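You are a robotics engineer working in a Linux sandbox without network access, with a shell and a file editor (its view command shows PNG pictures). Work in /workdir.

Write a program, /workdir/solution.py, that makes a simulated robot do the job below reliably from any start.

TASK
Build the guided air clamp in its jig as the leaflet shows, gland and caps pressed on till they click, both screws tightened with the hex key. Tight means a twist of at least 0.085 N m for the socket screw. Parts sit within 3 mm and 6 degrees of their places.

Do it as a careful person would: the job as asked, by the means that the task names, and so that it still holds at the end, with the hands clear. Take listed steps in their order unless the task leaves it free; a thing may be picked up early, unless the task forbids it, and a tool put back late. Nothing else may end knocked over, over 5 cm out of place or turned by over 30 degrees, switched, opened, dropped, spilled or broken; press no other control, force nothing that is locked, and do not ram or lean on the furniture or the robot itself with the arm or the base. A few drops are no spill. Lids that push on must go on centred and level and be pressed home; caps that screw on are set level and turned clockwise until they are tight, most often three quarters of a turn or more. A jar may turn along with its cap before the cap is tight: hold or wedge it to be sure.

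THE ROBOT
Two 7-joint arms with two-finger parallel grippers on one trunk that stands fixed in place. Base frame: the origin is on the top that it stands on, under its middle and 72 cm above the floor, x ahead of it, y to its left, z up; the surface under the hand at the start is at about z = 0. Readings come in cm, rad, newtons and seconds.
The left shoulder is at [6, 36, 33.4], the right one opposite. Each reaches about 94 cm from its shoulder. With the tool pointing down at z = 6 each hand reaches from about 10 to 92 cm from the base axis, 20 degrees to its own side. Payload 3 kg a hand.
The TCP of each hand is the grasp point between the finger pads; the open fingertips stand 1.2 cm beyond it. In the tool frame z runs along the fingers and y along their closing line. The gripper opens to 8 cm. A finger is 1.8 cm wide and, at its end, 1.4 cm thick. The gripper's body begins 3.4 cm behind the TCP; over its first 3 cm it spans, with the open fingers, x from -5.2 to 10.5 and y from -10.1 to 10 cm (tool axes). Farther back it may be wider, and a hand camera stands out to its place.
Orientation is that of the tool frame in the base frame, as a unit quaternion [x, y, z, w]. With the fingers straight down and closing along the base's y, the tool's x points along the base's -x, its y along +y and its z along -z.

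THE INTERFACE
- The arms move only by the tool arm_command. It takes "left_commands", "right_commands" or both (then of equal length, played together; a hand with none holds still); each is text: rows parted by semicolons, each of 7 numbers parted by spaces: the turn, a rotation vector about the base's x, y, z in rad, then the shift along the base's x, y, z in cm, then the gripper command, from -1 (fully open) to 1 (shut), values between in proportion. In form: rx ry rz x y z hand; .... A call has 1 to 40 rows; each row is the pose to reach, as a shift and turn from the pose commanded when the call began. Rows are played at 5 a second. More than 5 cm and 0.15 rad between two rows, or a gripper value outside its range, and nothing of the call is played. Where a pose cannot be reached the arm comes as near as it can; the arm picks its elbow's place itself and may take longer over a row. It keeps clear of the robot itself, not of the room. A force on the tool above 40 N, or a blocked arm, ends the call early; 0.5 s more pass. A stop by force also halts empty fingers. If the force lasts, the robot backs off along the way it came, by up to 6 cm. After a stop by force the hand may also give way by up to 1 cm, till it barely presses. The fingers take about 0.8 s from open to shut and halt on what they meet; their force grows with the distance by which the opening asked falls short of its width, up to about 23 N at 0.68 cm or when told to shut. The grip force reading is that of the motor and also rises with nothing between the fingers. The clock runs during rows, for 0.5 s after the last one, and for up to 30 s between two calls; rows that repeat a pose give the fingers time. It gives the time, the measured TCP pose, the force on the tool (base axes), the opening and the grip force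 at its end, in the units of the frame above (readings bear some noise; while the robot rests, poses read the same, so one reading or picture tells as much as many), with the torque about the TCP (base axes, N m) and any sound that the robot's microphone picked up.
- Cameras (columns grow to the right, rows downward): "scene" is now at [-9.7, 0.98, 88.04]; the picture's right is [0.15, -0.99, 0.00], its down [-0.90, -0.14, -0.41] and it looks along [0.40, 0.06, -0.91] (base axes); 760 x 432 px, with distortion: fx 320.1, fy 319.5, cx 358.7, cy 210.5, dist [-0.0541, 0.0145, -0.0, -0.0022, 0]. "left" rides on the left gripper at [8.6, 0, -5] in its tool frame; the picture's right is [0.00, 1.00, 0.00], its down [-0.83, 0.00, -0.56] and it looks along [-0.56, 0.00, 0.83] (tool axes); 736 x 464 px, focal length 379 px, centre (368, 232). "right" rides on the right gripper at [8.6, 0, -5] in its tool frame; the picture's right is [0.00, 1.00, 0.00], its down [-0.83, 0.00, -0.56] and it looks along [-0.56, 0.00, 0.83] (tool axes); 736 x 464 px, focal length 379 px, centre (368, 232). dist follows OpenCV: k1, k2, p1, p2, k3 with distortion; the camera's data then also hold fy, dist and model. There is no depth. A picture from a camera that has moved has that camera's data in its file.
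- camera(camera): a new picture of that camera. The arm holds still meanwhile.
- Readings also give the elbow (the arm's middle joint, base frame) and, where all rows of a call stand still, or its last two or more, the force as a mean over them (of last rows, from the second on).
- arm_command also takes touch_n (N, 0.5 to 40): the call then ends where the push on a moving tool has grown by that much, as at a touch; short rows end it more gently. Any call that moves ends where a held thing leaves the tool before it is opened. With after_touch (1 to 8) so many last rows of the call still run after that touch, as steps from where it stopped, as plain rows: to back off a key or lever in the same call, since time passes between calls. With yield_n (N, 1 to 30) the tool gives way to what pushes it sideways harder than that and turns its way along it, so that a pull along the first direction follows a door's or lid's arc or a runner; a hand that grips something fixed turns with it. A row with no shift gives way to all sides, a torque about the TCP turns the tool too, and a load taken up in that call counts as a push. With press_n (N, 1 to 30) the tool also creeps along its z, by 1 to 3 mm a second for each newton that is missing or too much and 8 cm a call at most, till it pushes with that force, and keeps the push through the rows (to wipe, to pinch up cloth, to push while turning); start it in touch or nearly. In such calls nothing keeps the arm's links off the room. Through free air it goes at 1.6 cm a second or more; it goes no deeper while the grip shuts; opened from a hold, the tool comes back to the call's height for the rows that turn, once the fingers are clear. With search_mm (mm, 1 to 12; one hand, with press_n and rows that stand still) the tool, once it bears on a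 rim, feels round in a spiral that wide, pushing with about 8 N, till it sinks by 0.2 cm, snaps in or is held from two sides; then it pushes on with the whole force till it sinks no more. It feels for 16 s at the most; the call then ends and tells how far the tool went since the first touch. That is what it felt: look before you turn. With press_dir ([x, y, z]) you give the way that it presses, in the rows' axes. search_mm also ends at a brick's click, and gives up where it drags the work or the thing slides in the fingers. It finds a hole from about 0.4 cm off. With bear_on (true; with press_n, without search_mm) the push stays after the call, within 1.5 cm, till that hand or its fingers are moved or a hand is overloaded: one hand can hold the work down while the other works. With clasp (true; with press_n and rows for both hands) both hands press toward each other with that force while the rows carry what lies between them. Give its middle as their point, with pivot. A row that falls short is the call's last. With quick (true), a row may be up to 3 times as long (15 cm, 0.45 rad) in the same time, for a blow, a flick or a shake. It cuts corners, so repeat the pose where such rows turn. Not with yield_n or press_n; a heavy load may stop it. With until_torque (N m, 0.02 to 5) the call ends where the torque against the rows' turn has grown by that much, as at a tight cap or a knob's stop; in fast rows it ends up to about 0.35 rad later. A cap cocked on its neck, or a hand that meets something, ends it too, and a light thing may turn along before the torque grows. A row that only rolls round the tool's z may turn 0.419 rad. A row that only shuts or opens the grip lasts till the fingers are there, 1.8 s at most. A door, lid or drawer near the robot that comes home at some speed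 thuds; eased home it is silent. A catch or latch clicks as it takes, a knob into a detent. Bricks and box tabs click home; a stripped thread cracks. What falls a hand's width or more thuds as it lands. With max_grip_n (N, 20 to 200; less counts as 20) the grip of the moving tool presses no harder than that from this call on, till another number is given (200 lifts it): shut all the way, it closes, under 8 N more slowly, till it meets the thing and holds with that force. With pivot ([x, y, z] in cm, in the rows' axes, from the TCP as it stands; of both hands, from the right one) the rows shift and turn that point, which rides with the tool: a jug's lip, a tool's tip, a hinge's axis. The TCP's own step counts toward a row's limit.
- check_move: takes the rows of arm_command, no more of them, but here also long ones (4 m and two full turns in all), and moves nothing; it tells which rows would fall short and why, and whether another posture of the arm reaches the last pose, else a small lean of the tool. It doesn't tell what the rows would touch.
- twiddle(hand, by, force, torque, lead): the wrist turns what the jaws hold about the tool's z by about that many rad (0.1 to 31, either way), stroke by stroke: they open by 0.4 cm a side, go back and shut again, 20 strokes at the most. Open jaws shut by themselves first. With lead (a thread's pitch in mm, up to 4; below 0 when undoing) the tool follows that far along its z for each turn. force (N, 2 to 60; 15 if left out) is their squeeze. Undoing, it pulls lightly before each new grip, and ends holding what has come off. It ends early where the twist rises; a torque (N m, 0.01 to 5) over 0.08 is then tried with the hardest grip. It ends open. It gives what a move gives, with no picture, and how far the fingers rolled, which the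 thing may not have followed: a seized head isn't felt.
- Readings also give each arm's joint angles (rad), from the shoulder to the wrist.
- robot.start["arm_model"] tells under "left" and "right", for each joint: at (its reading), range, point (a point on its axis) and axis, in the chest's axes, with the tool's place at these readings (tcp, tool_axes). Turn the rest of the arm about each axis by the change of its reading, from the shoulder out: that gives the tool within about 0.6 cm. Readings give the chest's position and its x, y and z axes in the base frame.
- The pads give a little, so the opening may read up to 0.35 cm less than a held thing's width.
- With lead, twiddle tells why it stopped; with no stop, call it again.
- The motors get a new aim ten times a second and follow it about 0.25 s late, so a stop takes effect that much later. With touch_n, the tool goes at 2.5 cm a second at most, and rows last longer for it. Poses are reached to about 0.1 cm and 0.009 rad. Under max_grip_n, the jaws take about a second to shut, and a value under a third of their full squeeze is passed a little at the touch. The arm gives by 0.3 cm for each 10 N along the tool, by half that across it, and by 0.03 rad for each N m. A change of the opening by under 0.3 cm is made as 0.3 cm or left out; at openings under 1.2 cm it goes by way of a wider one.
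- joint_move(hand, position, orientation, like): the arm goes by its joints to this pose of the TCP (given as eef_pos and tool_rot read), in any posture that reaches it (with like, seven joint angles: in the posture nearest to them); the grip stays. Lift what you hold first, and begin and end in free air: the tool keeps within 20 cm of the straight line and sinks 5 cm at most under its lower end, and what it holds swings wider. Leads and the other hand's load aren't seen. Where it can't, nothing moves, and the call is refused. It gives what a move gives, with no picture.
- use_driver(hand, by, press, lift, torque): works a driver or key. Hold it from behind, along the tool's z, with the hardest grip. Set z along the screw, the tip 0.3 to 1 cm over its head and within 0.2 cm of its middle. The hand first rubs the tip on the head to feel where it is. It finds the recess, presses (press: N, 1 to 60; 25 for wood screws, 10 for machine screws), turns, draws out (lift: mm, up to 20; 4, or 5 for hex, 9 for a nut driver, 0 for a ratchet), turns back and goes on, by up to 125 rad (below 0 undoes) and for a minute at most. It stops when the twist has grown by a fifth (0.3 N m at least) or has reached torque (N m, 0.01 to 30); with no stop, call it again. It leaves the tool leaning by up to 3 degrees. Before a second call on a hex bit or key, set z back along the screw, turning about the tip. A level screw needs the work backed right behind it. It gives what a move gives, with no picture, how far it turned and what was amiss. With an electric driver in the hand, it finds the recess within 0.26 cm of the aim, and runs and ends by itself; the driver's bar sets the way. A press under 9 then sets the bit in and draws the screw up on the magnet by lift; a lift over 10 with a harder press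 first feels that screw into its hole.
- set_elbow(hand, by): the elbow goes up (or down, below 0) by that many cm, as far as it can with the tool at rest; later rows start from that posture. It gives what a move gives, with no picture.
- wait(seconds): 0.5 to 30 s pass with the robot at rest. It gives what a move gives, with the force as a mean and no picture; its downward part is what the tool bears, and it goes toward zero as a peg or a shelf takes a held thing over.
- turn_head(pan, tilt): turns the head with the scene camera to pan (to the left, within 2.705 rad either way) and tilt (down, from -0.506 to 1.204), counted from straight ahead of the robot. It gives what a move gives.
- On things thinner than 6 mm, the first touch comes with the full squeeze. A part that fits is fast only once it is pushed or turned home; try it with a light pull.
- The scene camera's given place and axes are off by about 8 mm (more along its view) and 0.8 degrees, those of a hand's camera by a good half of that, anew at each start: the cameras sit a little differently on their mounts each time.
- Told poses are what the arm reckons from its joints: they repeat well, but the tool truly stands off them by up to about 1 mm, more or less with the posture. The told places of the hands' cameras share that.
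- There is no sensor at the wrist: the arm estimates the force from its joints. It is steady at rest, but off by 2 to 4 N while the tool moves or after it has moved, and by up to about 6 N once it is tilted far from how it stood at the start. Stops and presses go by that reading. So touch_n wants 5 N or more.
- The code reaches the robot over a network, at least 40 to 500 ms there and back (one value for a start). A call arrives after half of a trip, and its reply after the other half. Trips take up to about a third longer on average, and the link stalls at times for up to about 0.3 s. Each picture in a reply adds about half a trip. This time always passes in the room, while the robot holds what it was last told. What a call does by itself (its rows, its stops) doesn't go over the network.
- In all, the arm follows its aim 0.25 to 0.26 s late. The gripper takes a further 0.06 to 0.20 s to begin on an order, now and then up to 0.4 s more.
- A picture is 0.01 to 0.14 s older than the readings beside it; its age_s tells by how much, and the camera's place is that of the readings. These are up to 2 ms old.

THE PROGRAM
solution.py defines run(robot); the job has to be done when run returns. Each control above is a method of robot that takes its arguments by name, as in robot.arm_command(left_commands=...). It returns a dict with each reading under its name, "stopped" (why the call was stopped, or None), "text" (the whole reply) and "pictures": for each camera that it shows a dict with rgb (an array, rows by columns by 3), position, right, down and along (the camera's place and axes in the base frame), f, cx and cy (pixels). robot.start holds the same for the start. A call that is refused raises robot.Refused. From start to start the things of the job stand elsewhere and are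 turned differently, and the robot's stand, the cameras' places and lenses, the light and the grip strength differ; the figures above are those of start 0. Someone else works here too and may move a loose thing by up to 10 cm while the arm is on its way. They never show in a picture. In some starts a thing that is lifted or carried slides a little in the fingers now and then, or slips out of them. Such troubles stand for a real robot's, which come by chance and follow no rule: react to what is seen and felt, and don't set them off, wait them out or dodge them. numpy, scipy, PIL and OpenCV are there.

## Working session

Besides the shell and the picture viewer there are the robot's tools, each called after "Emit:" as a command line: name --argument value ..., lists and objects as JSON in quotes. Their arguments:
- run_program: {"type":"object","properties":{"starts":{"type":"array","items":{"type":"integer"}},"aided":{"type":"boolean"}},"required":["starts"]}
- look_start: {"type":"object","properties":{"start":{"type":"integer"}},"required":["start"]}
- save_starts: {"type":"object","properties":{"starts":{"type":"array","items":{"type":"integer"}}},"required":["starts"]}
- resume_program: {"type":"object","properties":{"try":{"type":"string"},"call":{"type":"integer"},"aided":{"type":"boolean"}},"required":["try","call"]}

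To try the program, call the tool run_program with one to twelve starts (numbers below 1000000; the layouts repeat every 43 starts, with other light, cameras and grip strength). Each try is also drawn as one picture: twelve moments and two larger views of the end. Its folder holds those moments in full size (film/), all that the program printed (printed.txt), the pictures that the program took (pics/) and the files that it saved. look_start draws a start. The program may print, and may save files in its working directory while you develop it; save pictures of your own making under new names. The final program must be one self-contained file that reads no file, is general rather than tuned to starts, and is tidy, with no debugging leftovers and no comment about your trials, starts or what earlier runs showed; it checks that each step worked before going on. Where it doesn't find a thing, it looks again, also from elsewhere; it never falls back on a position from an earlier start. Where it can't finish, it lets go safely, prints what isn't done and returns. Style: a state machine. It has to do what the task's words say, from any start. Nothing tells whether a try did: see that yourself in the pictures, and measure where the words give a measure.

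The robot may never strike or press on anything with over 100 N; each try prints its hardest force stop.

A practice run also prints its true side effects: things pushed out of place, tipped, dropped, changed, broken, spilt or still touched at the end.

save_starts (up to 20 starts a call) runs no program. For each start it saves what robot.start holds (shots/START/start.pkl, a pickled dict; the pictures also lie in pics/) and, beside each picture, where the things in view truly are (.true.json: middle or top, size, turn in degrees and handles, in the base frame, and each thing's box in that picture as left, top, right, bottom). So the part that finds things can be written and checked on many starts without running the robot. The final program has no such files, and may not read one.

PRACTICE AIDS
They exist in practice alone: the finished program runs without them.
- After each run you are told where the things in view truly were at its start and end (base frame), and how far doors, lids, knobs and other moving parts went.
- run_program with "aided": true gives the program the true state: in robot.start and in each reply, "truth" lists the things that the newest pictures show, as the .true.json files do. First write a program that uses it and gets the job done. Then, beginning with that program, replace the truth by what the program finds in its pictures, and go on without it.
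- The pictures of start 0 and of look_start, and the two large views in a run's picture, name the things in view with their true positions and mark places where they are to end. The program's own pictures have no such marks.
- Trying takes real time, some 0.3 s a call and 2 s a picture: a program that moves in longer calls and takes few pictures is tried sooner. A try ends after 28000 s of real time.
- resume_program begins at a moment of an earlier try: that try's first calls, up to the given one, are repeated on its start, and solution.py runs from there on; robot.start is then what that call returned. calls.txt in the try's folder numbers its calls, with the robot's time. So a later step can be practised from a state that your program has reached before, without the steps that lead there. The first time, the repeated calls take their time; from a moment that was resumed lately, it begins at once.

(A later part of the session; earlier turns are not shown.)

```bash
cd /workdir && cat src/k_job.py
```

```text
# ----------------------------------------------------------------- the job

class Step:
    """A part, the place in the body's frame where it is let go, and the length of its way in."""

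    def __init__(self, kind, seat, lead, clicks=False, falls=0.0):
        self.kind, self.seat, self.lead, self.clicks, self.falls = kind, upright(*seat), lead, clicks, falls
        self.name = "fit the " + kind
        self.tries = 0


class Tightening:
    """A screw to tighten, at its place in the body's frame."""

    def __init__(self, x):
        self.kind, self.name, self.tries = "key", "tighten a screw", 0
        self.head = upright(x, -2, 5.85)


def leaflet_steps():
    stow = Step("key", (0, 0, SOCKET), 4.6)
    stow.name = "put the key back"
    return ([Step("body", (0, 0, 0), 1.2), Step("piston", (0, 1.3, 0.8), 5.2), Step("ring", (0, 1.3, 5.8), 5.4, falls=3.7),
             Step("gland", (0, 1.3, 5.1), 6.2, clicks=True)]
            + [Step("bush", (x, 1.3, 4.4), 1.6) for x in (3, -3)]
            + [Step("rod", (x, 1.3, 0.8), 6.1) for x in (3, -3)]
            + [Step("plate", (0, 1.3, 9), 2.2)]
            + [Step("cap", (x, 1.3, 10.2), 1.0, clicks=True) for x in (0, 3, -3)]
            + [Step("seal", (0, -2, 2.1), 0.9), Step("block", (0, -2, 2.8), 0.4)]
            + [Step("screw", (x, -2, 3.3), 1.3, falls=1.25) for x in (3, -3)]
            + [Tightening(x) for x in (3, -3)] + [stow])


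BODY_IN_JIG = upright(0, -0.3, 0.8)
TIGHT_TIP = 5.25  # the key's tip is below this height on the body once a screw is down
TIGHT_TWIST = 0.25  # N m; well over what is asked, as the reading is noisy
STROKE = 5 * np.pi / 3
DABS = sorted(((0.1 * i, 0.17 * j) for i in range(-6, 7) for j in range(-2, 3) if (i + j) % 2 == 0),
              key=lambda dab: np.hypot(dab[0], 1.8 * dab[1]))
MAX_TRIES = 10


class Job:
    """The state machine: each state does its piece of work and returns the next state."""

    def __init__(self, robot):
        self.robot, self.room = robot, Room(robot)
        self.steps = leaflet_steps()
        self.lost = []  # kinds to look for, each with its last known place
        self.plan = None
        self.misses = 0
        self.home = False  # whether the part in hand has been felt to go all the way in

    @property
    def step(self):
        return self.steps[0]

    @property
    def arm(self):
        return self.room.active

    @property
    def wanted(self):
        return [thing for thing in self.room.all(self.step.kind) if not thing.fitted]

    @property
    def base(self):
        """The thing that the step's part goes into, and the frame of its seat."""
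        if self.step.kind == "key" and isinstance(self.step, Step):
            holder = self.room.all("key holder")[0]
            return holder, holder.pose
        jig = self.room.all("jig")[0]
        return jig if self.step.kind == "body" else self.room.all("body")[0], jig.pose @ BODY_IN_JIG

    def run(self, state):
        while state:
            try:
                state = state()
            except Dropped:
                state = self.note_drop
            except (Trouble, self.robot.Refused, ValueError, IndexError) as trouble:
                print("Trouble: %s." % trouble)
                self.step.tries += 1
                state = None if state == self.give_up else self.back_off if self.step.tries < MAX_TRIES else self.give_up

    # Taking stock

    def survey(self):
        room = self.room
        room.things[3:], self.lost = [], []
        for arm in room.arms:
            arm.move(raised(arm.pose, max(0, 38 - arm.pose[2, 3])))
        for height in (42, 50):
            views = room.overview(height)
            room.table = table_outline(views)
            leaflet = room.add("leaflet", find_leaflet(views, room.things, room.table)[1])
            matches = room.finder("jig", views).search()
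            if matches and matches[0][0] > 0.5:
                break
            room.things.remove(leaflet)
        else:
            return self.give_up
        jig = room.add("jig", upright(*matches[0][1][:2, 3], 0, wrap(yaw_of(matches[0][1]) + np.pi / 2, np.pi) - np.pi / 2))
        for arm in room.arms[::-1]:
            close = room.views_of_jig(arm, jig)
            arm.mount, pose, share = calibrate(close, jig.pose)
            jig.pose = pose if share > 0.6 else jig.pose
            views += close
            for view in views:
                if view.side == arm.side:
                    view.pose = view.told @ arm.mount
        leaflet.pose = room.finder("leaflet", views[:8], leaflet).climb(leaflet.pose, 0.5, (0, 1, 5))[1]
        for kind in room.take_stock(views):
            if not room.seek(kind, jig.middle, views, 12):
                self.lost.append((kind, jig.middle))
        for rack in room.all("rod rack"):
            for x in (-3, 3):
                room.add("rod", rack.pose @ upright(x, 0, SOCKET))
        return self.choose

    def lose(self, things):
        for thing in things:
            self.room.things.remove(thing)
            self.lost.append((thing.kind, thing.middle))
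        return self.search

    def search(self):
        """Looks for what has been moved or has fallen."""
        self.lost = [(kind, near) for kind, near in self.lost if not self.room.seek(kind, near)]
        return self.choose

    def note_drop(self):
        arm, plan = self.arm, self.plan
        thing, arm.held = arm.held, None
        print("The %s slipped out of the fingers." % thing.kind)
        thing.pose = upright(*arm.load[:2, 3])
        if plan.seated and isinstance(self.step, Step) and np.hypot(*(arm.load - plan.place.part)[:2, 3]) < 2:
            self.let_go(-self.base[1][:3, 1])
            return self.check_seat
        self.lose([thing])
        return self.back_off

    def back_off(self):
        """Takes the hand up out of the way."""
        arm = self.arm
        if not arm.held and arm.width < 1:
            arm.grip(min(8, arm.opening + 0.8))
        height = HOVER - arm.load[2, 3] if arm.held else 22 - arm.pose[2, 3]
        if height > 1:
            arm.rise(height)
        return self.put_back if arm.held else self.search if self.plan else self.survey

    # Fetching a part

    def choose(self):
        if not self.steps:
            return self.finish
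        self.step.tries += 1
        if not self.wanted or self.step.tries > MAX_TRIES:
            return self.give_up
        if isinstance(self.step, Tightening) and not self.wanted[0].standing:
            self.steps.insert(0, leaflet_steps()[-1])
        return self.plan_move

    def plan_move(self):
        step = self.step
        seat = self.base[1] @ (raised(step.head, 0.6) if isinstance(step, Tightening) else step.seat)
        planner = Planner(self.room)
        early = step.kind in ("body", "piston", "gland", "plate") and step.tries < 4
        self.plan = early and planner.clearing(Thing("clamp", self.base[1])) or planner.toward(self.wanted, seat)
        return self.approach if self.plan else self.give_up

    def approach(self):
        """Goes over the part; a cramped place for it is first tried with the empty hand."""
        room, arm, thing = self.room, self.plan.arm, self.plan.thing
        arm.width = self.plan.grip.opening
        for stance in [self.plan.place] * bool(self.plan.place.cramped) + [self.plan.pick]:
            if not room.travel(arm, stance.hover, stance.above) or not arm.reaches(stance.tool):
                arm.shunned.append(stance.tool)
                return self.plan_move
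        near = [other for other in room.things if other.kind in SITES and not other.fitted
                and np.linalg.norm(other.middle - thing.middle) < 18]
        moved = room.gone(arm.look(), near)
        return self.lose(moved) if moved else self.grasp if arm.width else self.drag

    def drag(self):
        """Draws a part that the fingers cannot get round into the open."""
        arm, plan = self.arm, self.plan
        way = (plan.place.tool - plan.pick.tool)[:3, 3]
        if arm.move(raised(plan.pick.tool, 1), touch_n=8):
            arm.feel(raised(plan.pick.tool, -0.6), 5)
            arm.play([shifted(arm.pose, way * k / 20 - UP * 0.2) for k in range(21)], touch_n=20)
        self.lose([plan.thing])
        return self.back_off

    def sight(self, thing):
        """Fits the thing in a new picture; tells whether it is there."""
        view = self.room.screen(self.arm.look(), thing)
        pose, share = fit_edges([view], thing.kind, thing.pose)
        if share < 0.7:
            far = fit_edges([view], thing.kind, thing.pose, (24, 16, 12, 8, 6, 4, 3, 2, 1.5), 0.6)
            pose, share = far if far[1] > max(0.5, share + 0.1) else (pose, share)
        if share > 0.27:
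            thing.pose = pose
        return share > 0.27

    def grasp(self):
        arm, grip, thing = self.arm, self.plan.grip, self.plan.thing
        thing.pose = self.plan.pick.part
        tips = carried(self.plan.pick.tool[None], grip.fingers)[0, :, 2].min()
        top = apply(thing.pose, np.vstack(thing.shape.corners))[:, 2].max()
        if not arm.move(raised(self.plan.pick.tool, max(2.0, top - tips + 1)), touch_n=14) or not self.sight(thing):
            self.lose([thing])
            return self.back_off
        if grip.width > 7:
            self.straddle(thing, grip)
        else:
            tool = thing.pose @ grip.tool
            arm.move(raised(tool, 0.8), touch_n=8) and arm.feel(tool, 8, 0.2)
            if np.linalg.norm(arm.pose[:3, 3] - tool[:3, 3]) > 0.3:
                arm.shunned.append(tool)
                self.lose([thing])
                return self.back_off
        arm.grip(0)
        if not grip.width - 0.4 < arm.opening < (grip.opening - 0.1 if grip.spare else grip.width + 0.2):
            self.lose([thing])
            return self.back_off
        arm.held, arm.in_hand = thing, inverse(arm.pose) @ thing.pose
        arm.in_hand[1, 3] = inverse(grip.tool)[1, 3]
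        self.misses, self.home = 0, False
        return self.lift

    def straddle(self, thing, grip):
        """Gets the open fingers round a part as long as they are wide: one tip goes down first and nudges it along,
        then the other is pushed past its far end."""
        arm = self.arm

        def leaning(slide, height, angle=0.035):
            tip = np.array([4 * side, 0, 0.08])
            rotation = turn([0, angle * side, 0])
            return thing.pose @ frame(tip - rotation @ tip + (slide * side, 0, height), rotation) @ grip.tool

        for side in (1, -1) * 2:
            arm.move(leaning(0.25, 0.9))
            arm.play([leaning(0.25, 0.65)] + [leaning(0.25 - 0.1 * k, 0.42) for k in (0, 0, 1, 2, 3)]
                     + [leaning(-0.05 - 0.03 * k, 0.42 - 0.05 * k) for k in range(1, 9)], touch_n=25)
            for force in (0, 16, 32):
                if force:
                    arm.feel(raised(arm.pose, -2), force, 0.1)
                if arm.pose[2, 3] < leaning(0, 0.17)[2, 3]:
                    arm.move(leaning(-0.29, 0, 0))
                    thing.pose = thing.pose @ frame((-0.29 * side, 0, 0))
                    return
            arm.move(leaning(0, 2.5, 0))
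            if not self.sight(thing):
                break
        self.lose([thing])
        raise Trouble("the fingers do not go round the %s" % thing.kind)

    def lift(self):
        arm = self.arm
        if not arm.rise(self.plan.pick.hover[2, 3] - arm.pose[2, 3]):
            raise Trouble("the %s does not come free" % arm.held.kind)
        return self.carry

    def carry(self):
        arm, place = self.arm, self.plan.place
        if not self.room.travel(arm, place.hover, place.above) or not arm.reaches(place.tool):
            arm.shunned.append(place.tool)
            raise Trouble("the %s arm does not get there with the %s" % (arm.side, arm.held.kind))
        if not self.plan.seated:
            return self.set_down
        return self.aim_key if isinstance(self.step, Tightening) else self.insert

    # Putting a part down

    def put_back(self):
        """Takes the held part back to where it came from."""
        self.plan = Plan(self.arm.held, self.plan.pick, self.plan.pick, False)
        return self.carry

    def lower(self, part, lead, beyond=0.35):
        """Feels the held part down to a pose by a way in of that length; returns how high above it the part stays."""
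        arm, deep = self.arm, lead > 1.8
        goal = arm.holding_at(part)
        if arm.move(raised(goal, lead + 0.3)) and (not deep or arm.feel(raised(goal, lead - 1.2))):
            arm.feel(raised(goal, -beyond), 6 + 2 * deep, 0.1 + 0.1 * deep)
        return arm.load[2, 3] - part[2, 3]

    def work_in(self, part, lead, slack):
        """Lowers the held part into a hole, feeling round for it where it catches; tells whether it went in."""
        arm = self.arm
        if arm.held.kind in ("screw", "rod", "key"):
            return self.dab_in(part, lead) and arm.load[2, 3] - part[2, 3] < slack
        self.lower(part, lead)
        for _ in range(2):
            if arm.load[2, 3] - part[2, 3] > slack:
                arm.press(10, search_mm=3)
        return arm.load[2, 3] - part[2, 3] < slack

    def dab_in(self, part, lead):
        """A slim part swivels in the fingers if its tip is dragged, so its hole is sought by dabbing."""
        arm = self.arm
        across = unit(arm.pose[:3, 1] * (1, 1, 0))
        for ahead, side in DABS[:13 + 10 * self.misses]:
            aim = shifted(part, ahead * np.cross(UP, across) + side * across)
            if self.lower(aim, lead, 0) < lead - 0.35:
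                arm.feel(arm.holding_at(aim), 10)
                return True
            arm.move(raised(arm.pose, part[2, 3] + lead + 0.3 - arm.load[2, 3]))
        return False

    def set_down(self):
        arm, thing, part = self.arm, self.arm.held, self.plan.place.part
        depth = floor_at(part[:3, 3], self.room.others(thing)) - part[2, 3]
        arm.move(arm.holding_at(raised(part, max(0.8, depth) + 1.7)))
        self.inspect(arm.look())
        if depth > 1.5:
            self.work_in(part, depth, 0.6)
        else:
            self.lower(part, 0.8)
        thing.pose = shifted(arm.load, UP * (part[2, 3] - arm.load[2, 3]))
        self.let_go(-arm.pose[:3, 2] * (1, 1, 0), topple=thing.on_edge)
        there = self.sight(thing)
        arm.rise(self.plan.place.hover[2, 3] - arm.pose[2, 3])
        return self.choose if there else self.lose([thing])

    def let_go(self, away, topple=False):
        """Opens and goes up, slantwise to lay a part over; fingers that cannot open wider than the part slide off it."""
        arm = self.arm
        arm.held = None
        arm.grip(self.plan.grip.opening)
        if self.plan.grip.width > 7:
            arm.feel(shifted(arm.pose, unit(away) * 2.6), 15, 0.15)
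            arm.move(shifted(arm.pose, unit(away) * 1.4 + UP * 2))
        elif topple:
            arm.feel(shifted(arm.pose, arm.pose[:3, 1] * 4 + UP * 3), 10, 0.2)
        else:
            arm.rise(3)

    # Fitting a part

    def inspect(self, view):
        """Measures how the part sits in the fingers, where it may have slid or turned."""
        arm = self.arm
        if arm.held.kind == "key" and arm.in_hand[2, 2] > -0.85:
            return  # held crosswise, only its handle shows
        arm.held.pose = arm.load
        self.room.screen(view, arm.held)
        down = view.tool[2, :3] * (-1, 0, -1)
        fits, expected = [], 0
        swivel = 0.008 if arm.held.kind == "rod" else 0.05  # the streaks on chrome feign a lean
        for slide, pitch in ((0, 0), (0.3, 0), (0, 0.1), (0, -0.1), (0.65, 0), (0.3, 0.2), (0.3, -0.2)):
            start = frame(down * slide, turn([0, pitch, 0])) @ arm.in_hand
            values, share, count = align(
                lambda change: [(view, arm.held.shape, view.tool @ frame(change[:3], turn(change[3:])) @ start, view.pose)],
                [0.15, 0.03, 0.15, 0.005, swivel, 0.005], (8, 6, 4, 3, 2, 1.5, 1.5))
            expected = expected or max(count, 30)
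            fits.append((share * min(1, count / expected) - 0.13 * bool(fits), frame(values[:3], turn(values[3:])) @ start))
            if share > 0.8:
                break
        share, pose = max(fits, key=lambda fit: fit[0])
        if share > 0.4:
            arm.in_hand = pose

    def measure_work(self, view):
        """The small move that takes the work from where it is thought to be to where the view shows it."""
        arm, (base, _) = self.arm, self.base
        fitted = [thing for thing in self.room.others(base) if thing.fitted and base.kind == "body"]
        shape, middle, fits = base.shape, UP * base.shape.height, []
        for thing in fitted:
            shape = shape.joined(thing.shape, apply(inverse(base.pose), thing.pose[:3, 3]))
        if arm.held:
            arm.held.pose = arm.load
        self.room.screen(view, base, *fitted)
        for reaches in ((6, 4, 3, 2, 1.5, 1.5), (16, 12, 8, 6, 4, 3, 2, 1.5)):
            fits.append(align(lambda change: [(view, shape, nudge(base.pose, change, middle), view.pose)],
                              [0.15, 0.15, 0.08, 0.003, 0.003, 0.015], reaches))
            if fits[-1][1] > 0.65:
                break
        values, share, count = max(fits, key=lambda fit: fit[1])
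        return nudge(base.pose, values * (share > 0.4 and count > 60), middle) @ inverse(base.pose)

    def insert(self):
        arm, step, part = self.arm, self.step, self.plan.place.part
        beside_tower = step.kind in ("seal", "block")
        over = shifted(part, UP * 2.5 - 4 * self.base[1][:3, 1]) if beside_tower else raised(part, step.lead + 1.1)
        if not arm.move(arm.holding_at(over)):
            raise Trouble("something is in the way of the %s" % step.kind)
        view = arm.look()
        self.inspect(view)
        part = self.measure_work(view) @ part
        if step.kind in ROUNDS:
            part = spun(part, yaw_of(inverse(part) @ arm.load))
        if beside_tower:
            arm.move(arm.holding_at(raised(part, 2.5)))
        arm.sounds.clear()
        if self.work_in(part, step.lead, 0.6 if step.clicks else 0.32 + step.falls * (step.kind == "screw")):
            return self.click if step.clicks else self.release
        self.misses += 1
        arm.rise(part[2, 3] + step.lead + 2.5 - arm.load[2, 3])
        if self.misses >= 3:
            raise Trouble("the %s does not go in" % step.kind)
        return self.insert

    def click(self):
        for force in (28, 30):
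            self.arm.press(force)
            if "snap" in "".join(self.arm.sounds):
                return self.release
        return self.press_with_fingertips

    def press_with_fingertips(self):
        """Lets the part go and presses on its top: on a cap's middle, or on both sides of the piston rod."""
        arm, step, thing = self.arm, self.step, self.arm.held
        part = arm.load
        self.let_go(UP)
        arm.grip(1.3 if step.kind == "gland" else 0)
        tips = carried(arm.pose[None], self.plan.grip.fingers)[0]
        tips = tips[tips[:, 2] < tips[:, 2].min() + 0.1, :3].mean(0)
        arm.move(shifted(arm.pose, apply(part, UP * thing.shape.height) + UP * 0.5 - tips))
        arm.press(30, 15)
        arm.rise(3)
        self.home = "snap" in "".join(arm.sounds)
        return self.check_seat

    def release(self):
        self.home = True
        self.let_go(-self.base[1][:3, 1])
        return self.check_seat

    def seen_in_seat(self, view, thing):
        """How high over its seat the view shows the part; None if it does not show it there."""
        if view is None:
            return None
        seat = self.measure_work(view) @ thing.pose
        if thing.kind == "ring":
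            # It lies in the bore's shade, where only its redness tells it from the metal round it.
            inner, outer = (view.redness(apply(seat, circle(0, 0, diameter, 3.9)[0])) for diameter in (2.0, 3.3))
            return 0.0 if inner > outer + 0.17 else None
        self.room.screen(view, thing)
        fits = []
        for height in (0, 0.5):
            start = raised(seat, height)
            values, share, count = align(lambda change: [(view, thing.shape, shifted(start, change), view.pose)],
                                         [0.08, 0.08, 0.15], (6, 4, 3, 2, 1.5))
            fits.append((share * (count > 25) - 0.2 * height, height + values[2]))
        share, height = max(fits)
        return height if share > 0.5 else None

    def check_seat(self):
        """Looks whether the part is in its seat, if need be a second time from above."""
        room, arm, step, thing = self.room, self.arm, self.step, self.plan.thing
        thing.pose = raised(self.plan.place.part, -step.falls)
        height = None if step.kind == "ring" else self.seen_in_seat(arm.look(), thing)
        arm.rise(self.plan.place.hover[2, 3] - arm.pose[2, 3])
        if height is None:
            aside = -self.base[1][:2, 1] * 6 * (step.kind != "ring")
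            height = self.seen_in_seat(room.look_at(thing.middle, aside, 29), thing)
        if height is None:
            if not self.home:
                return self.lose([thing])
            room.things.remove(thing)
            if room.seek(thing.kind, thing.middle, looks=3):
                return self.choose
            room.things.append(thing)
        elif not self.home and (height > 0.3 or step.clicks):
            thing.pose = raised(thing.pose, height)
            return self.choose
        thing.fitted = step.kind != "key"
        self.steps.pop(0)
        return self.choose

    # Tightening

    def aim_key(self):
        """Measures key and work from in front of the tower, then brings the key's tip over the screw's head."""
        arm, (_, body) = self.arm, self.base
        arm.move(arm.holding_at(upright(*apply(body @ self.step.head, (0, -7, 1.6)), yaw_of(arm.load))))
        facing = yaw_of(body) - np.pi / 2 - yaw_of(arm.pose)
        middle = arm.free_turn - STROKE / 2
        self.roll(middle + np.clip(wrap(facing - middle), -STROKE / 2, STROKE / 2))
        view = arm.look()
        self.inspect(view)
        # The camera hardly sees a lean of the key toward it, so after each miss the tip is sought elsewhere.
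        arm.in_hand[0, 3] += (0, 0.2, -0.2, 0.4, -0.4)[self.misses % 5]
        body = self.measure_work(view) @ body
        self.floor, self.head, self.depths = body[2, 3], (body @ self.step.head)[:3, 3], []
        for height in (1.6, 0.6):
            arm.move(arm.holding_at(upright(*(self.head + UP * height), yaw_of(arm.load))))
        return self.stroke

    def roll(self, angle, pace=0.4, **options):
        """Turns the key about the upright line through its tip."""
        arm = self.arm
        for step in (pace, 0.145):
            shares = np.linspace(0, 1, int(np.ceil(abs(angle) / step)) + 1)[1:]
            poses = [nudge(arm.pose, np.r_[0, 0, 0, UP * angle * share], arm.in_hand[:3, 3]) for share in shares]
            try:
                return arm.play(poses + poses[-1:] * (not options), **options) if poses else True
            except self.robot.Refused:
                continue
        raise Trouble("the wrist does not turn")

    def draw_out(self):
        """Eases the key within the socket's play and lifts it out."""
        arm = self.arm
        for ease in (0.14, -0.07, 0.14, -0.21):
            self.roll(ease, 0.07)
            if arm.feel(raised(arm.pose, self.head[2] + 0.55 - arm.load[2, 3]), 8, 0.25) \
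                    or arm.load[2, 3] > self.head[2] + 0.3:
                return
        raise Trouble("the key sticks in the screw")

    def stroke(self):
        """Turns the wrist back, sets the key into the socket and turns it as far as the wrist or the screw goes."""
        arm = self.arm
        self.roll(arm.free_turn)
        idle, loaded, yaw = [arm.twist], -np.inf, yaw_of(arm.load)
        arm.move(arm.holding_at(upright(*self.head[:2], arm.load[2, 3], yaw)))
        idle.append(arm.twist)
        arm.feel(arm.holding_at(upright(*self.head[:2], self.head[2] - 1.4, yaw)), 5, 0.2)
        free = self.roll(-STROKE, 0.22, press_n=6, until_torque=0.4)
        self.depths.append(arm.load[2, 3] - self.floor)
        for _ in range(8 if not free and self.depths[-1] < TIGHT_TIP else 0):
            if loaded - np.mean(idle) < TIGHT_TWIST + 0.1:
                self.roll(-0.03)
                loaded = arm.twist
        self.draw_out()
        if loaded - np.mean(idle + [arm.twist]) > TIGHT_TWIST:
            screw = min(self.room.all("screw"), key=lambda thing: np.linalg.norm(thing.middle - self.head))
            screw.pose = raised(screw.pose, -0.65)
            self.steps.pop(0)
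            return self.next_with_key
        if len(self.depths) > 3 and min(self.depths[-3:]) > min(self.depths[:-3]) - 0.04 \
                or len(self.depths) > 1 and min(self.depths) > 5.7:
            self.misses += 1
            if self.misses > 5:
                raise Trouble("the key does not drive the screw")
            arm.rise(1.5)
            return self.aim_key
        return self.stroke

    def next_with_key(self):
        arm, pick = self.arm, self.plan.pick
        self.misses = 0
        if isinstance(self.step, Tightening):
            arm.rise(1.5)
            return self.aim_key
        arm.rise(HOVER - arm.load[2, 3])
        part = frame((self.base[1] @ self.step.seat)[:3, 3], pick.part[:3, :3])
        self.plan = Plan(arm.held, pick, Stance(arm, pick.grip, part, pick.above, pick.cost, pick.cramped), True)
        return self.carry

    # Ending

    def finish(self):
        print("The clamp is built, both screws are tight and the key is back in its holder.")

    def give_up(self):
        """Sets down what the hand holds, where it came from if the arm gets there, and lifts the hand."""
        arm = self.arm
        print("Not done: %s." % ", ".join(step.name for step in self.steps))
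        if arm.held:
            pick = self.plan.pick
            arm.rise(max(0, HOVER - arm.load[2, 3]))
            self.room.travel(arm, pick.hover, pick.above)
            arm.feel(raised(arm.pose, -arm.load[2, 3] - 1), 6, 0.6)
            arm.held = None
            arm.grip(min(8, arm.opening + 1))
        arm.rise(max(0, 26 - arm.pose[2, 3]))


def run(robot):
    job = Job(robot)
    job.run(job.survey)
```

```bash
cd /workdir && cat src/i_find.py src/c_view.py
```

```text
# ---------------------------------------------------------- finding things

UNSEEN, TABLE, GREY, CREAM, BLUE, GREEN, RED, ORANGE, BRONZE, YELLOW = range(10)
# Logarithms of red over green and of blue over green, counted from the table's.
HUES = [(TABLE, 0, 0), (TABLE, 0.04, -0.1), (GREY, -0.17, 0.21), (GREY, -0.09, 0.12), (CREAM, -0.12, 0.055),
        (CREAM, -0.09, 0.015), (BLUE, -0.55, 0.62), (GREEN, -0.7, -0.38), (RED, 0.75, 0.08), (ORANGE, 0.42, -0.4),
        (ORANGE, 0.54, -0.7), (BRONZE, 0.1, -0.42), (BRONZE, 0.25, -0.65), (YELLOW, 0.02, -1.0)]
PAINTS = {"jig": [BLUE], "body": [GREY], "block": [GREY, BLUE], "plate": [RED], "seal": [GREEN], "gland": [GREY],
          "piston": [GREY], "ring": [ORANGE], "cap": [YELLOW], "bush": [BRONZE], "screw": [GREY], "rod": [GREY],
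          "key": [ORANGE], "leaflet": [GREY, CREAM], "rod rack": [CREAM], "bush rack": [CREAM], "screw rack": [CREAM],
          "key holder": [CREAM]}


def colours(view):
    """The colour class of each pixel."""
    if view.labels is not None:
        return view.labels
    logs = np.log(view.smooth + 6)
    values = np.dstack([logs[..., 0] - logs[..., 1], logs[..., 2] - logs[..., 1], logs.mean(2)])
    sample = values[::4, ::4].reshape(-1, 3)
    brown = (np.abs(sample[:, :2] - (0.19, -0.2)) < 0.12).all(1)
    values -= np.median(sample[brown], 0) if brown.sum() > 200 else (0.19, -0.2, np.median(sample[:, 2]))
    gaps = [(values[..., 0] - a) ** 2 + (values[..., 1] - b) ** 2 for _, a, b in HUES]
    labels = np.array([hue[0] for hue in HUES], np.uint8)[np.argmin(gaps, 0)]
    labels[(values[..., 2] < -0.75) & np.isin(labels, (TABLE, CREAM))] = GREY
    view.labels = labels
    return labels


def outlines(view, corner_sets, pose):
    """The polygon that each convex solid covers in the picture."""
    polygons = []
    to_camera = inverse(view.pose) @ pose
    for corners in corner_sets:
        local = apply(to_camera, corners)
        ahead = local[:, 2] > 2
        if ahead.any() and not ahead.all():
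            front, back = local[ahead][:, None], local[~ahead][None]
            cuts = front + (back - front) * (front[..., 2:] - 2) / (front[..., 2:] - back[..., 2:])
            local = np.vstack([local[ahead], cuts.reshape(-1, 3)])
        if ahead.any():
            pixels = local[:, :2] / local[:, 2:] * view.focal + view.centre
            polygons.append(cv2.convexHull(pixels.astype(np.float32))[:, 0])
    return polygons


def fill(size, polygons, origin=(0, 0), grow=0):
    mask = np.zeros(tuple(size[::-1]), np.uint8)
    for polygon in polygons:
        points = np.round((polygon - origin) * 8).astype(np.int32)
        cv2.fillConvexPoly(mask, points, 1, cv2.LINE_8, 3)
        if grow:
            cv2.polylines(mask, [points], True, 1, 2 * grow, cv2.LINE_8, 3)
    return mask.view(bool)


def table_outline(views):
    """The corners of the largest stretch of table that the views show."""
    grid = np.stack(np.meshgrid(np.arange(-20, 100, 0.5), np.arange(-100, 100, 0.5), 0.0), -1)[:, :, 0]
    brown = np.zeros(grid.shape[:2], np.uint8)
    for view in views:
        brown |= cv2.remap(colours(view), view.project(grid).astype(np.float32), None, cv2.INTER_NEAREST) == TABLE
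    _, parts, stats, _ = cv2.connectedComponentsWithStats(cv2.morphologyEx(brown, cv2.MORPH_OPEN, np.ones((7, 7), np.uint8)))
    points = grid[parts == 1 + stats[1:, cv2.CC_STAT_AREA].argmax()]
    return points[cv2.convexHull(points[:, :2].astype(np.float32), returnPoints=False)[:, 0]]


def unexplained(view, things, table):
    """The view's colour classes on the table, without the fingers and the known things."""
    labels = colours(view) * fill(view.size, outlines(view, [table], np.eye(4)))
    fingers = [solid_corners(solid) for solid in finger_solids(view.opening)]
    fingers += [solid_corners(box(0, side * (view.opening / 2 + 2.2), 2.4, 2.6, -5, -2)) for side in (-1, 1)]
    labels[fill(view.size, outlines(view, fingers, view.tool), grow=8)] = UNSEEN
    for thing in things:
        small = thing.shape.height < 15 and thing.kind in PAINTS
        mask = fill(view.size, outlines(view, thing.shape.hulls, thing.pose), grow=3 if small else 6)
        if thing.kind in ROBOT:
            mask &= labels <= CREAM
        elif small:
            paints = PAINTS[thing.kind]
            blends = [GREY, CREAM] + [colour for colour in (ORANGE, BRONZE) if paints[0] >= RED]
            mask[mask] = np.isin(labels[mask], paints + blends)
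            if paints == [CREAM]:
                top = fill(view.size, outlines(view, [thing.shape.corners[0][1::2]], thing.pose))
                bores = fill(view.size, outlines(view, [rim for rim, _ in thing.shape.marks], thing.pose), grow=2)
                mask &= ~top | bores | (labels != GREY)
        labels[mask] = UNSEEN
    return labels


def painted(kind, pose):
    """The solids that show a thing's colour; chrome mirrors the table, save for what faces up."""
    hulls = SHAPES[kind].hulls
    if kind in ("piston", "rod") and pose[2, 2] < 0.7:
        return [hull * (0.8, 0.8, 1) if hull[:, 0].max() < 1 else hull for hull in hulls]
    if kind == "rod":
        return [hull[:16] for hull in hulls]
    return hulls[:2] if kind == "key" else hulls[:1] if kind == "piston" or PAINTS[kind] == [CREAM] else hulls


def painted_middle(kind, pose):
    hulls = painted(kind, pose)
    return np.average([hull.mean(0) for hull in hulls], 0, [np.sort(np.ptp(hull, axis=0))[1:].prod() for hull in hulls])


class Finder:
    """Matches the silhouette of one kind of thing with the pixels of its colour in some views."""

    def __init__(self, kind, views, things, table):
        self.kind, self.shape, self.things, self.layers = kind, SHAPES[kind], things, []
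        for view in views:
            labels = unexplained(view, things, table)
            own = np.isin(labels, PAINTS[kind]).view(np.uint8)
            own = cv2.morphologyEx(own, cv2.MORPH_OPEN, np.ones((3, 3), np.uint8)).view(bool)
            against = labels == TABLE if kind == "leaflet" else labels != UNSEEN
            self.layers.append((view, own, own | against))
        self.total = sum(np.count_nonzero(own) for _, own, _ in self.layers) + 1

    def tally(self, pose):
        """Pixels of its colour in the silhouette, pixels seen there, those just outside, and its area."""
        counts = np.zeros(4)
        for view, own, seen in self.layers:
            polygons = outlines(view, painted(self.kind, pose), pose)
            if not polygons:
                continue
            grow = max(2, round(0.6 * view.focal / np.linalg.norm(view.pose[:3, 3] - pose[:3, 3])))
            points = np.vstack(polygons)
            low = np.clip(points.min(0) - grow, 0, view.size).astype(int)
            high = np.clip(points.max(0) + grow + 2, 0, view.size).astype(int)
            if (high > low).all():
                window = np.s_[low[1]:high[1], low[0]:high[0]]
                inner, outer = fill(high - low, polygons, low), fill(high - low, polygons, low, grow)
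                hits = np.count_nonzero(own[window] & inner)
                counts[:3] += hits, np.count_nonzero(seen[window] & inner), np.count_nonzero(own[window] & outer) - hits
                counts[3] = max(counts[3], cv2.contourArea(max(polygons, key=cv2.contourArea)))
        return counts

    def score(self, pose):
        hits, seen, outside, area = self.tally(pose)
        if self.kind == "leaflet":
            return hits / (3 * (seen - hits) + self.total)
        return hits / (max(seen, 0.7 * area) + outside + 10)

    def climb(self, pose, step, freedoms):
        """The best match near a pose; freedoms 0 to 2 are shifts along, across and up, 3 to 5 turns about those ways."""
        best, middle = self.score(pose), painted_middle(self.kind, pose)
        lever = max(self.shape.radius, self.shape.height / 2 * (pose[2, 2] < 0.7), 1.5)
        heading = turn(UP * yaw_of(pose)).T
        moves = np.kron(np.diag([1, 1 / lever]), heading)[list(freedoms)]
        while step > 0.08 and best > 0:
            before = best
            for move in np.vstack([moves, -moves]):
                trial = nudge(pose, move * step, middle)
                score = self.score(trial)
                if score > best:
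                    best, pose = score, trial
            if best == before:
                step /= 2
        return best, pose

    def rays(self):
        """Views and pixels at the middles of patches of the thing's colour."""
        for view, own, _ in self.layers:
            scale = view.focal / view.pose[2, 3]
            girth = min(self.shape.solids[0][2][:2]) * scale
            count, _, stats, middles = cv2.connectedComponentsWithStats(own.view(np.uint8))
            for area, middle in zip(stats[1:, cv2.CC_STAT_AREA], middles[1:]):
                if 0.6 * girth ** 2 < area < 25 * (scale * max(self.shape.radius, self.shape.height / 2)) ** 2:
                    yield view, middle

    def search(self, rolls=(0,), levels=(0,), near=None, reach=25):
        """Matches (score, pose) all over the views, the best first."""
        found, rays = [], list(self.rays())
        for roll in rolls:
            rest = resting(self.kind, roll)
            centre = apply(rest, painted_middle(self.kind, rest))
            turns = self.kind not in ROUNDS or roll % 180 != 0
            yaws = np.arange(0, np.pi * (1 + (self.kind == "body" or roll % 180 != 0)), np.pi / 8) if turns else [0]
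            starts, seeds = [], []
            for view, pixel in rays:
                for level in levels:
                    seed = view.on_level(pixel, level + centre[2])
                    if seed[0] > -3 and (near is None or np.hypot(*(seed - near)[:2]) < reach) \
                            and (level == SOCKET or abs(floor_at(seed, self.things) - level) < 0.45) \
                            and all(np.linalg.norm(seed - other) > 0.7 for other in seeds):
                        seeds.append(seed)
                        poses = [upright(*seed[:2], level, yaw) @ shifted(rest, -centre * (1, 1, 0)) for yaw in yaws]
                        starts += sorted(((self.score(pose), pose) for pose in poses), key=lambda match: -match[0])[:4]
            starts.sort(key=lambda match: -match[0])
            found += [self.climb(pose, 0.7, (0, 1, 5)[:2 + turns]) for _, pose in starts[:12]]
        return sorted(found, key=lambda match: -match[0])


def in_holes(kind, things):
    """Poses of a part that stands or leans in one of the racks' holes."""
    girth = min(2 * half[0] for _, centre, half in SHAPES[kind].solids if centre[2] < half[2] + 0.1)
    for thing in (thing for thing in things if PAINTS.get(thing.kind) == [CREAM]):
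        for rim, _ in thing.shape.marks:
            (x, y, top), play = rim.mean(0), np.ptp(rim[:, 0]) - girth
            lean = 1.2 * np.arctan2(play, top - SOCKET) * (play > 0.3)
            for yaw in np.arange(0, 2 * np.pi, np.pi / 8 if lean or kind == "key" else 7) if play > 0 else ():
                yield thing.pose @ upright(x, y, SOCKET, yaw) @ frame(np.array([0, 0.8, 0.3]) * lean, turn([lean, 0, 0]))


def distinct(matches):
    """The matches, the best first, without those that repeat a better one."""
    kept = []
    for score, pose in sorted(matches, key=lambda match: -match[0]):
        if all(np.abs(pose[:3, 2:] - other[:3, 2:]).max() > 0.25 for _, other in kept):
            kept.append((score, pose))
    return kept


def find_leaflet(views, things, table):
    """The leaflet is by far the largest pale thing on the table; it faces the robot."""
    finder = Finder("leaflet", views, things, table)
    starts = [upright(x, y, 0, -np.pi / 2) for x in range(40, 80, 6) for y in range(-40, 41, 10)]
    return finder.climb(max(starts, key=finder.score), 3.0, (0, 1, 5))

# ---------------------------------------------------------------- pictures

class View:
    """A hand camera's picture with the poses of camera and tool."""

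    def __init__(self, picture, mount, opening, side=None):
        self.rgb = np.asarray(picture["rgb"], np.float32)
        self.smooth = cv2.GaussianBlur(self.rgb, (0, 0), 0.8)
        self.size = np.array(self.rgb.shape[1::-1])
        self.focal = picture["f"]
        self.centre = np.array([picture["cx"], picture["cy"]]) - 0.5
        axes = turn(turn_vector(np.array([picture[key] for key in ("right", "down", "along")], float).T))
        self.told = frame(picture["position"], axes)
        self.pose = self.told @ mount
        self.tool = self.told @ inverse(CAMERA)
        self.opening, self.side = opening, side
        self.screens = []
        self.labels = None

    def project(self, points, pose=None):
        local = apply(inverse(self.pose if pose is None else pose), points)
        return local[..., :2] / np.maximum(local[..., 2:], 0.5) * self.focal + self.centre

    def on_level(self, pixels, z):
        """Where the rays of the pixels meet a height."""
        flat = (np.asarray(pixels, float) - self.centre) / self.focal
        rays = np.concatenate([flat, np.ones_like(flat[..., :1])], -1) @ self.pose[:3, :3].T
        return self.pose[:3, 3] + rays * (z - self.pose[2, 3]) / np.minimum(rays[..., 2:], -0.02)

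    def inside(self, pixels, border=3):
        return ((pixels > border) & (pixels < self.size - 1 - border)).all(-1)

    def covered(self, points):
        """Which points lie behind the fingers or behind other known things."""
        fingers = [(False, centre, half + 0.06) for _, centre, half in finger_solids(self.opening)]
        result = np.zeros(len(points), bool)
        for solids, pose in [(fingers, self.tool)] + self.screens:
            back = inverse(pose)
            result |= hidden(apply(back, points), apply(back, self.pose[:3, 3]), solids)
        return result

    def redness(self, points):
        """The median logarithm of red over green where the points show."""
        colour = cv2.remap(self.smooth, self.project(points)[None].astype(np.float32), None, cv2.INTER_LINEAR)[0]
        return np.median(np.log((colour[:, 0] + 3) / (colour[:, 1] + 3)))

    def contrast(self, pixels, normals, offsets):
        """Relative colour step across each normal, at each offset along it."""
        spots = pixels[:, None] + normals[:, None] * offsets[:, None]
        before, after = (cv2.remap(self.smooth, (spots + normals[:, None] * side).astype(np.float32), None,
                                   cv2.INTER_LINEAR, borderMode=cv2.BORDER_REPLICATE) for side in (-0.8, 0.8))
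        level = (before + after).mean((1, 2))[:, None] / 2
        return np.linalg.norm(after - before, axis=2) / (level + 30)


def trace(view, shape, pose, camera=None, visibility=True):
    """Pixels of a shape's edges; with visibility also their normals and which of them show."""
    camera = view.pose if camera is None else camera
    eye = apply(inverse(pose), camera[:3, 3])
    points, tangents = shape.outline(eye)
    world = apply(pose, points)
    pixels = view.project(world, camera)
    if not visibility:
        return pixels
    along = view.project(apply(pose, points + 0.01 * tangents), camera) - pixels
    shown = view.inside(pixels) & ~hidden(points, eye, shape.solids) & ~view.covered(world)
    shown &= np.linalg.norm(along, axis=1) > 0.03
    return pixels, unit(along[:, ::-1] * (1, -1)), shown


def edge_offsets(view, pixels, normals, reach):
    """Offset to the best edge near each pixel, and how distinct that edge is (0 to 1)."""
    offsets = np.arange(-reach - 1, reach + 1.01, 0.5)
    steps = view.contrast(pixels, normals, offsets)
    middle = steps[:, 1:-1]
    peaks = (middle >= steps[:, :-2]) & (middle > steps[:, 2:])
    merit = peaks * np.sqrt(middle) * np.exp(-0.7 * (offsets[1:-1] / reach) ** 2)
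    rows, best = np.arange(len(pixels)), merit.argmax(1) + 1
    low, top, high = steps[rows, best - 1], steps[rows, best], steps[rows, best + 1]
    fine = np.clip(0.25 * (high - low) / np.maximum(2 * top - low - high, 1e-6), -0.3, 0.3)
    return offsets[best] + fine, np.clip((top - 0.04) / 0.12, 0, 1) * peaks[rows, best - 1]


def align(scene, spread, reaches=(4, 3, 2, 1.5, 1.5)):
    """Fits parameters so that edges fall on the pictures' edges.

    scene(parameters) lists (view, shape, pose, camera pose); spread is each parameter's
    expected size. Returns the parameters, the share of edge points found and their number."""
    spread = np.asarray(spread, float)
    values = np.zeros(len(spread))
    share, count = 0.0, 0
    for reach in reaches:
        items = scene(values)
        nudged = [scene(values + step) for step in np.diag(spread * 1e-3)]
        slopes, offsets, weights = [], [], []
        for index, item in enumerate(items):
            pixels, normals, shown = trace(*item)
            if not shown.any():
                continue
            offset, weight = edge_offsets(item[0], pixels[shown], normals[shown], reach)
            moves = np.array([trace(*other[index], visibility=False) - pixels for other in nudged])
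            slopes.append((moves * normals).sum(2).T[shown] * 1e3)
            offsets.append(offset)
            weights.append(weight)
        if not slopes:
            return values, 0.0, 0
        slopes, offsets, weights = np.vstack(slopes), np.concatenate(offsets), np.concatenate(weights)
        step, rest = np.zeros(len(spread)), offsets
        for scale in (reach, reach / 2, reach / 3):
            trust = weights / (1 + (rest / scale) ** 2) ** 2 / 2
            step = np.linalg.solve(slopes.T @ (slopes * trust[:, None]) + np.eye(len(spread)),
                                   slopes.T @ (trust * offsets) - values / spread)
            rest = offsets - slopes @ step
        values = values + step * spread
        share, count = float(np.mean((weights > 0.2) & (np.abs(rest) < 1.3))), len(rest)
    return values, share, count


def nudge(pose, change, about=(0, 0, 0)):
    """The pose after a shift and a turn (six numbers, base axes) about one of its points."""
    point = apply(pose, about)
    rotation = turn(change[3:6])
    return frame(point + change[:3] - rotation @ point, rotation) @ pose
```

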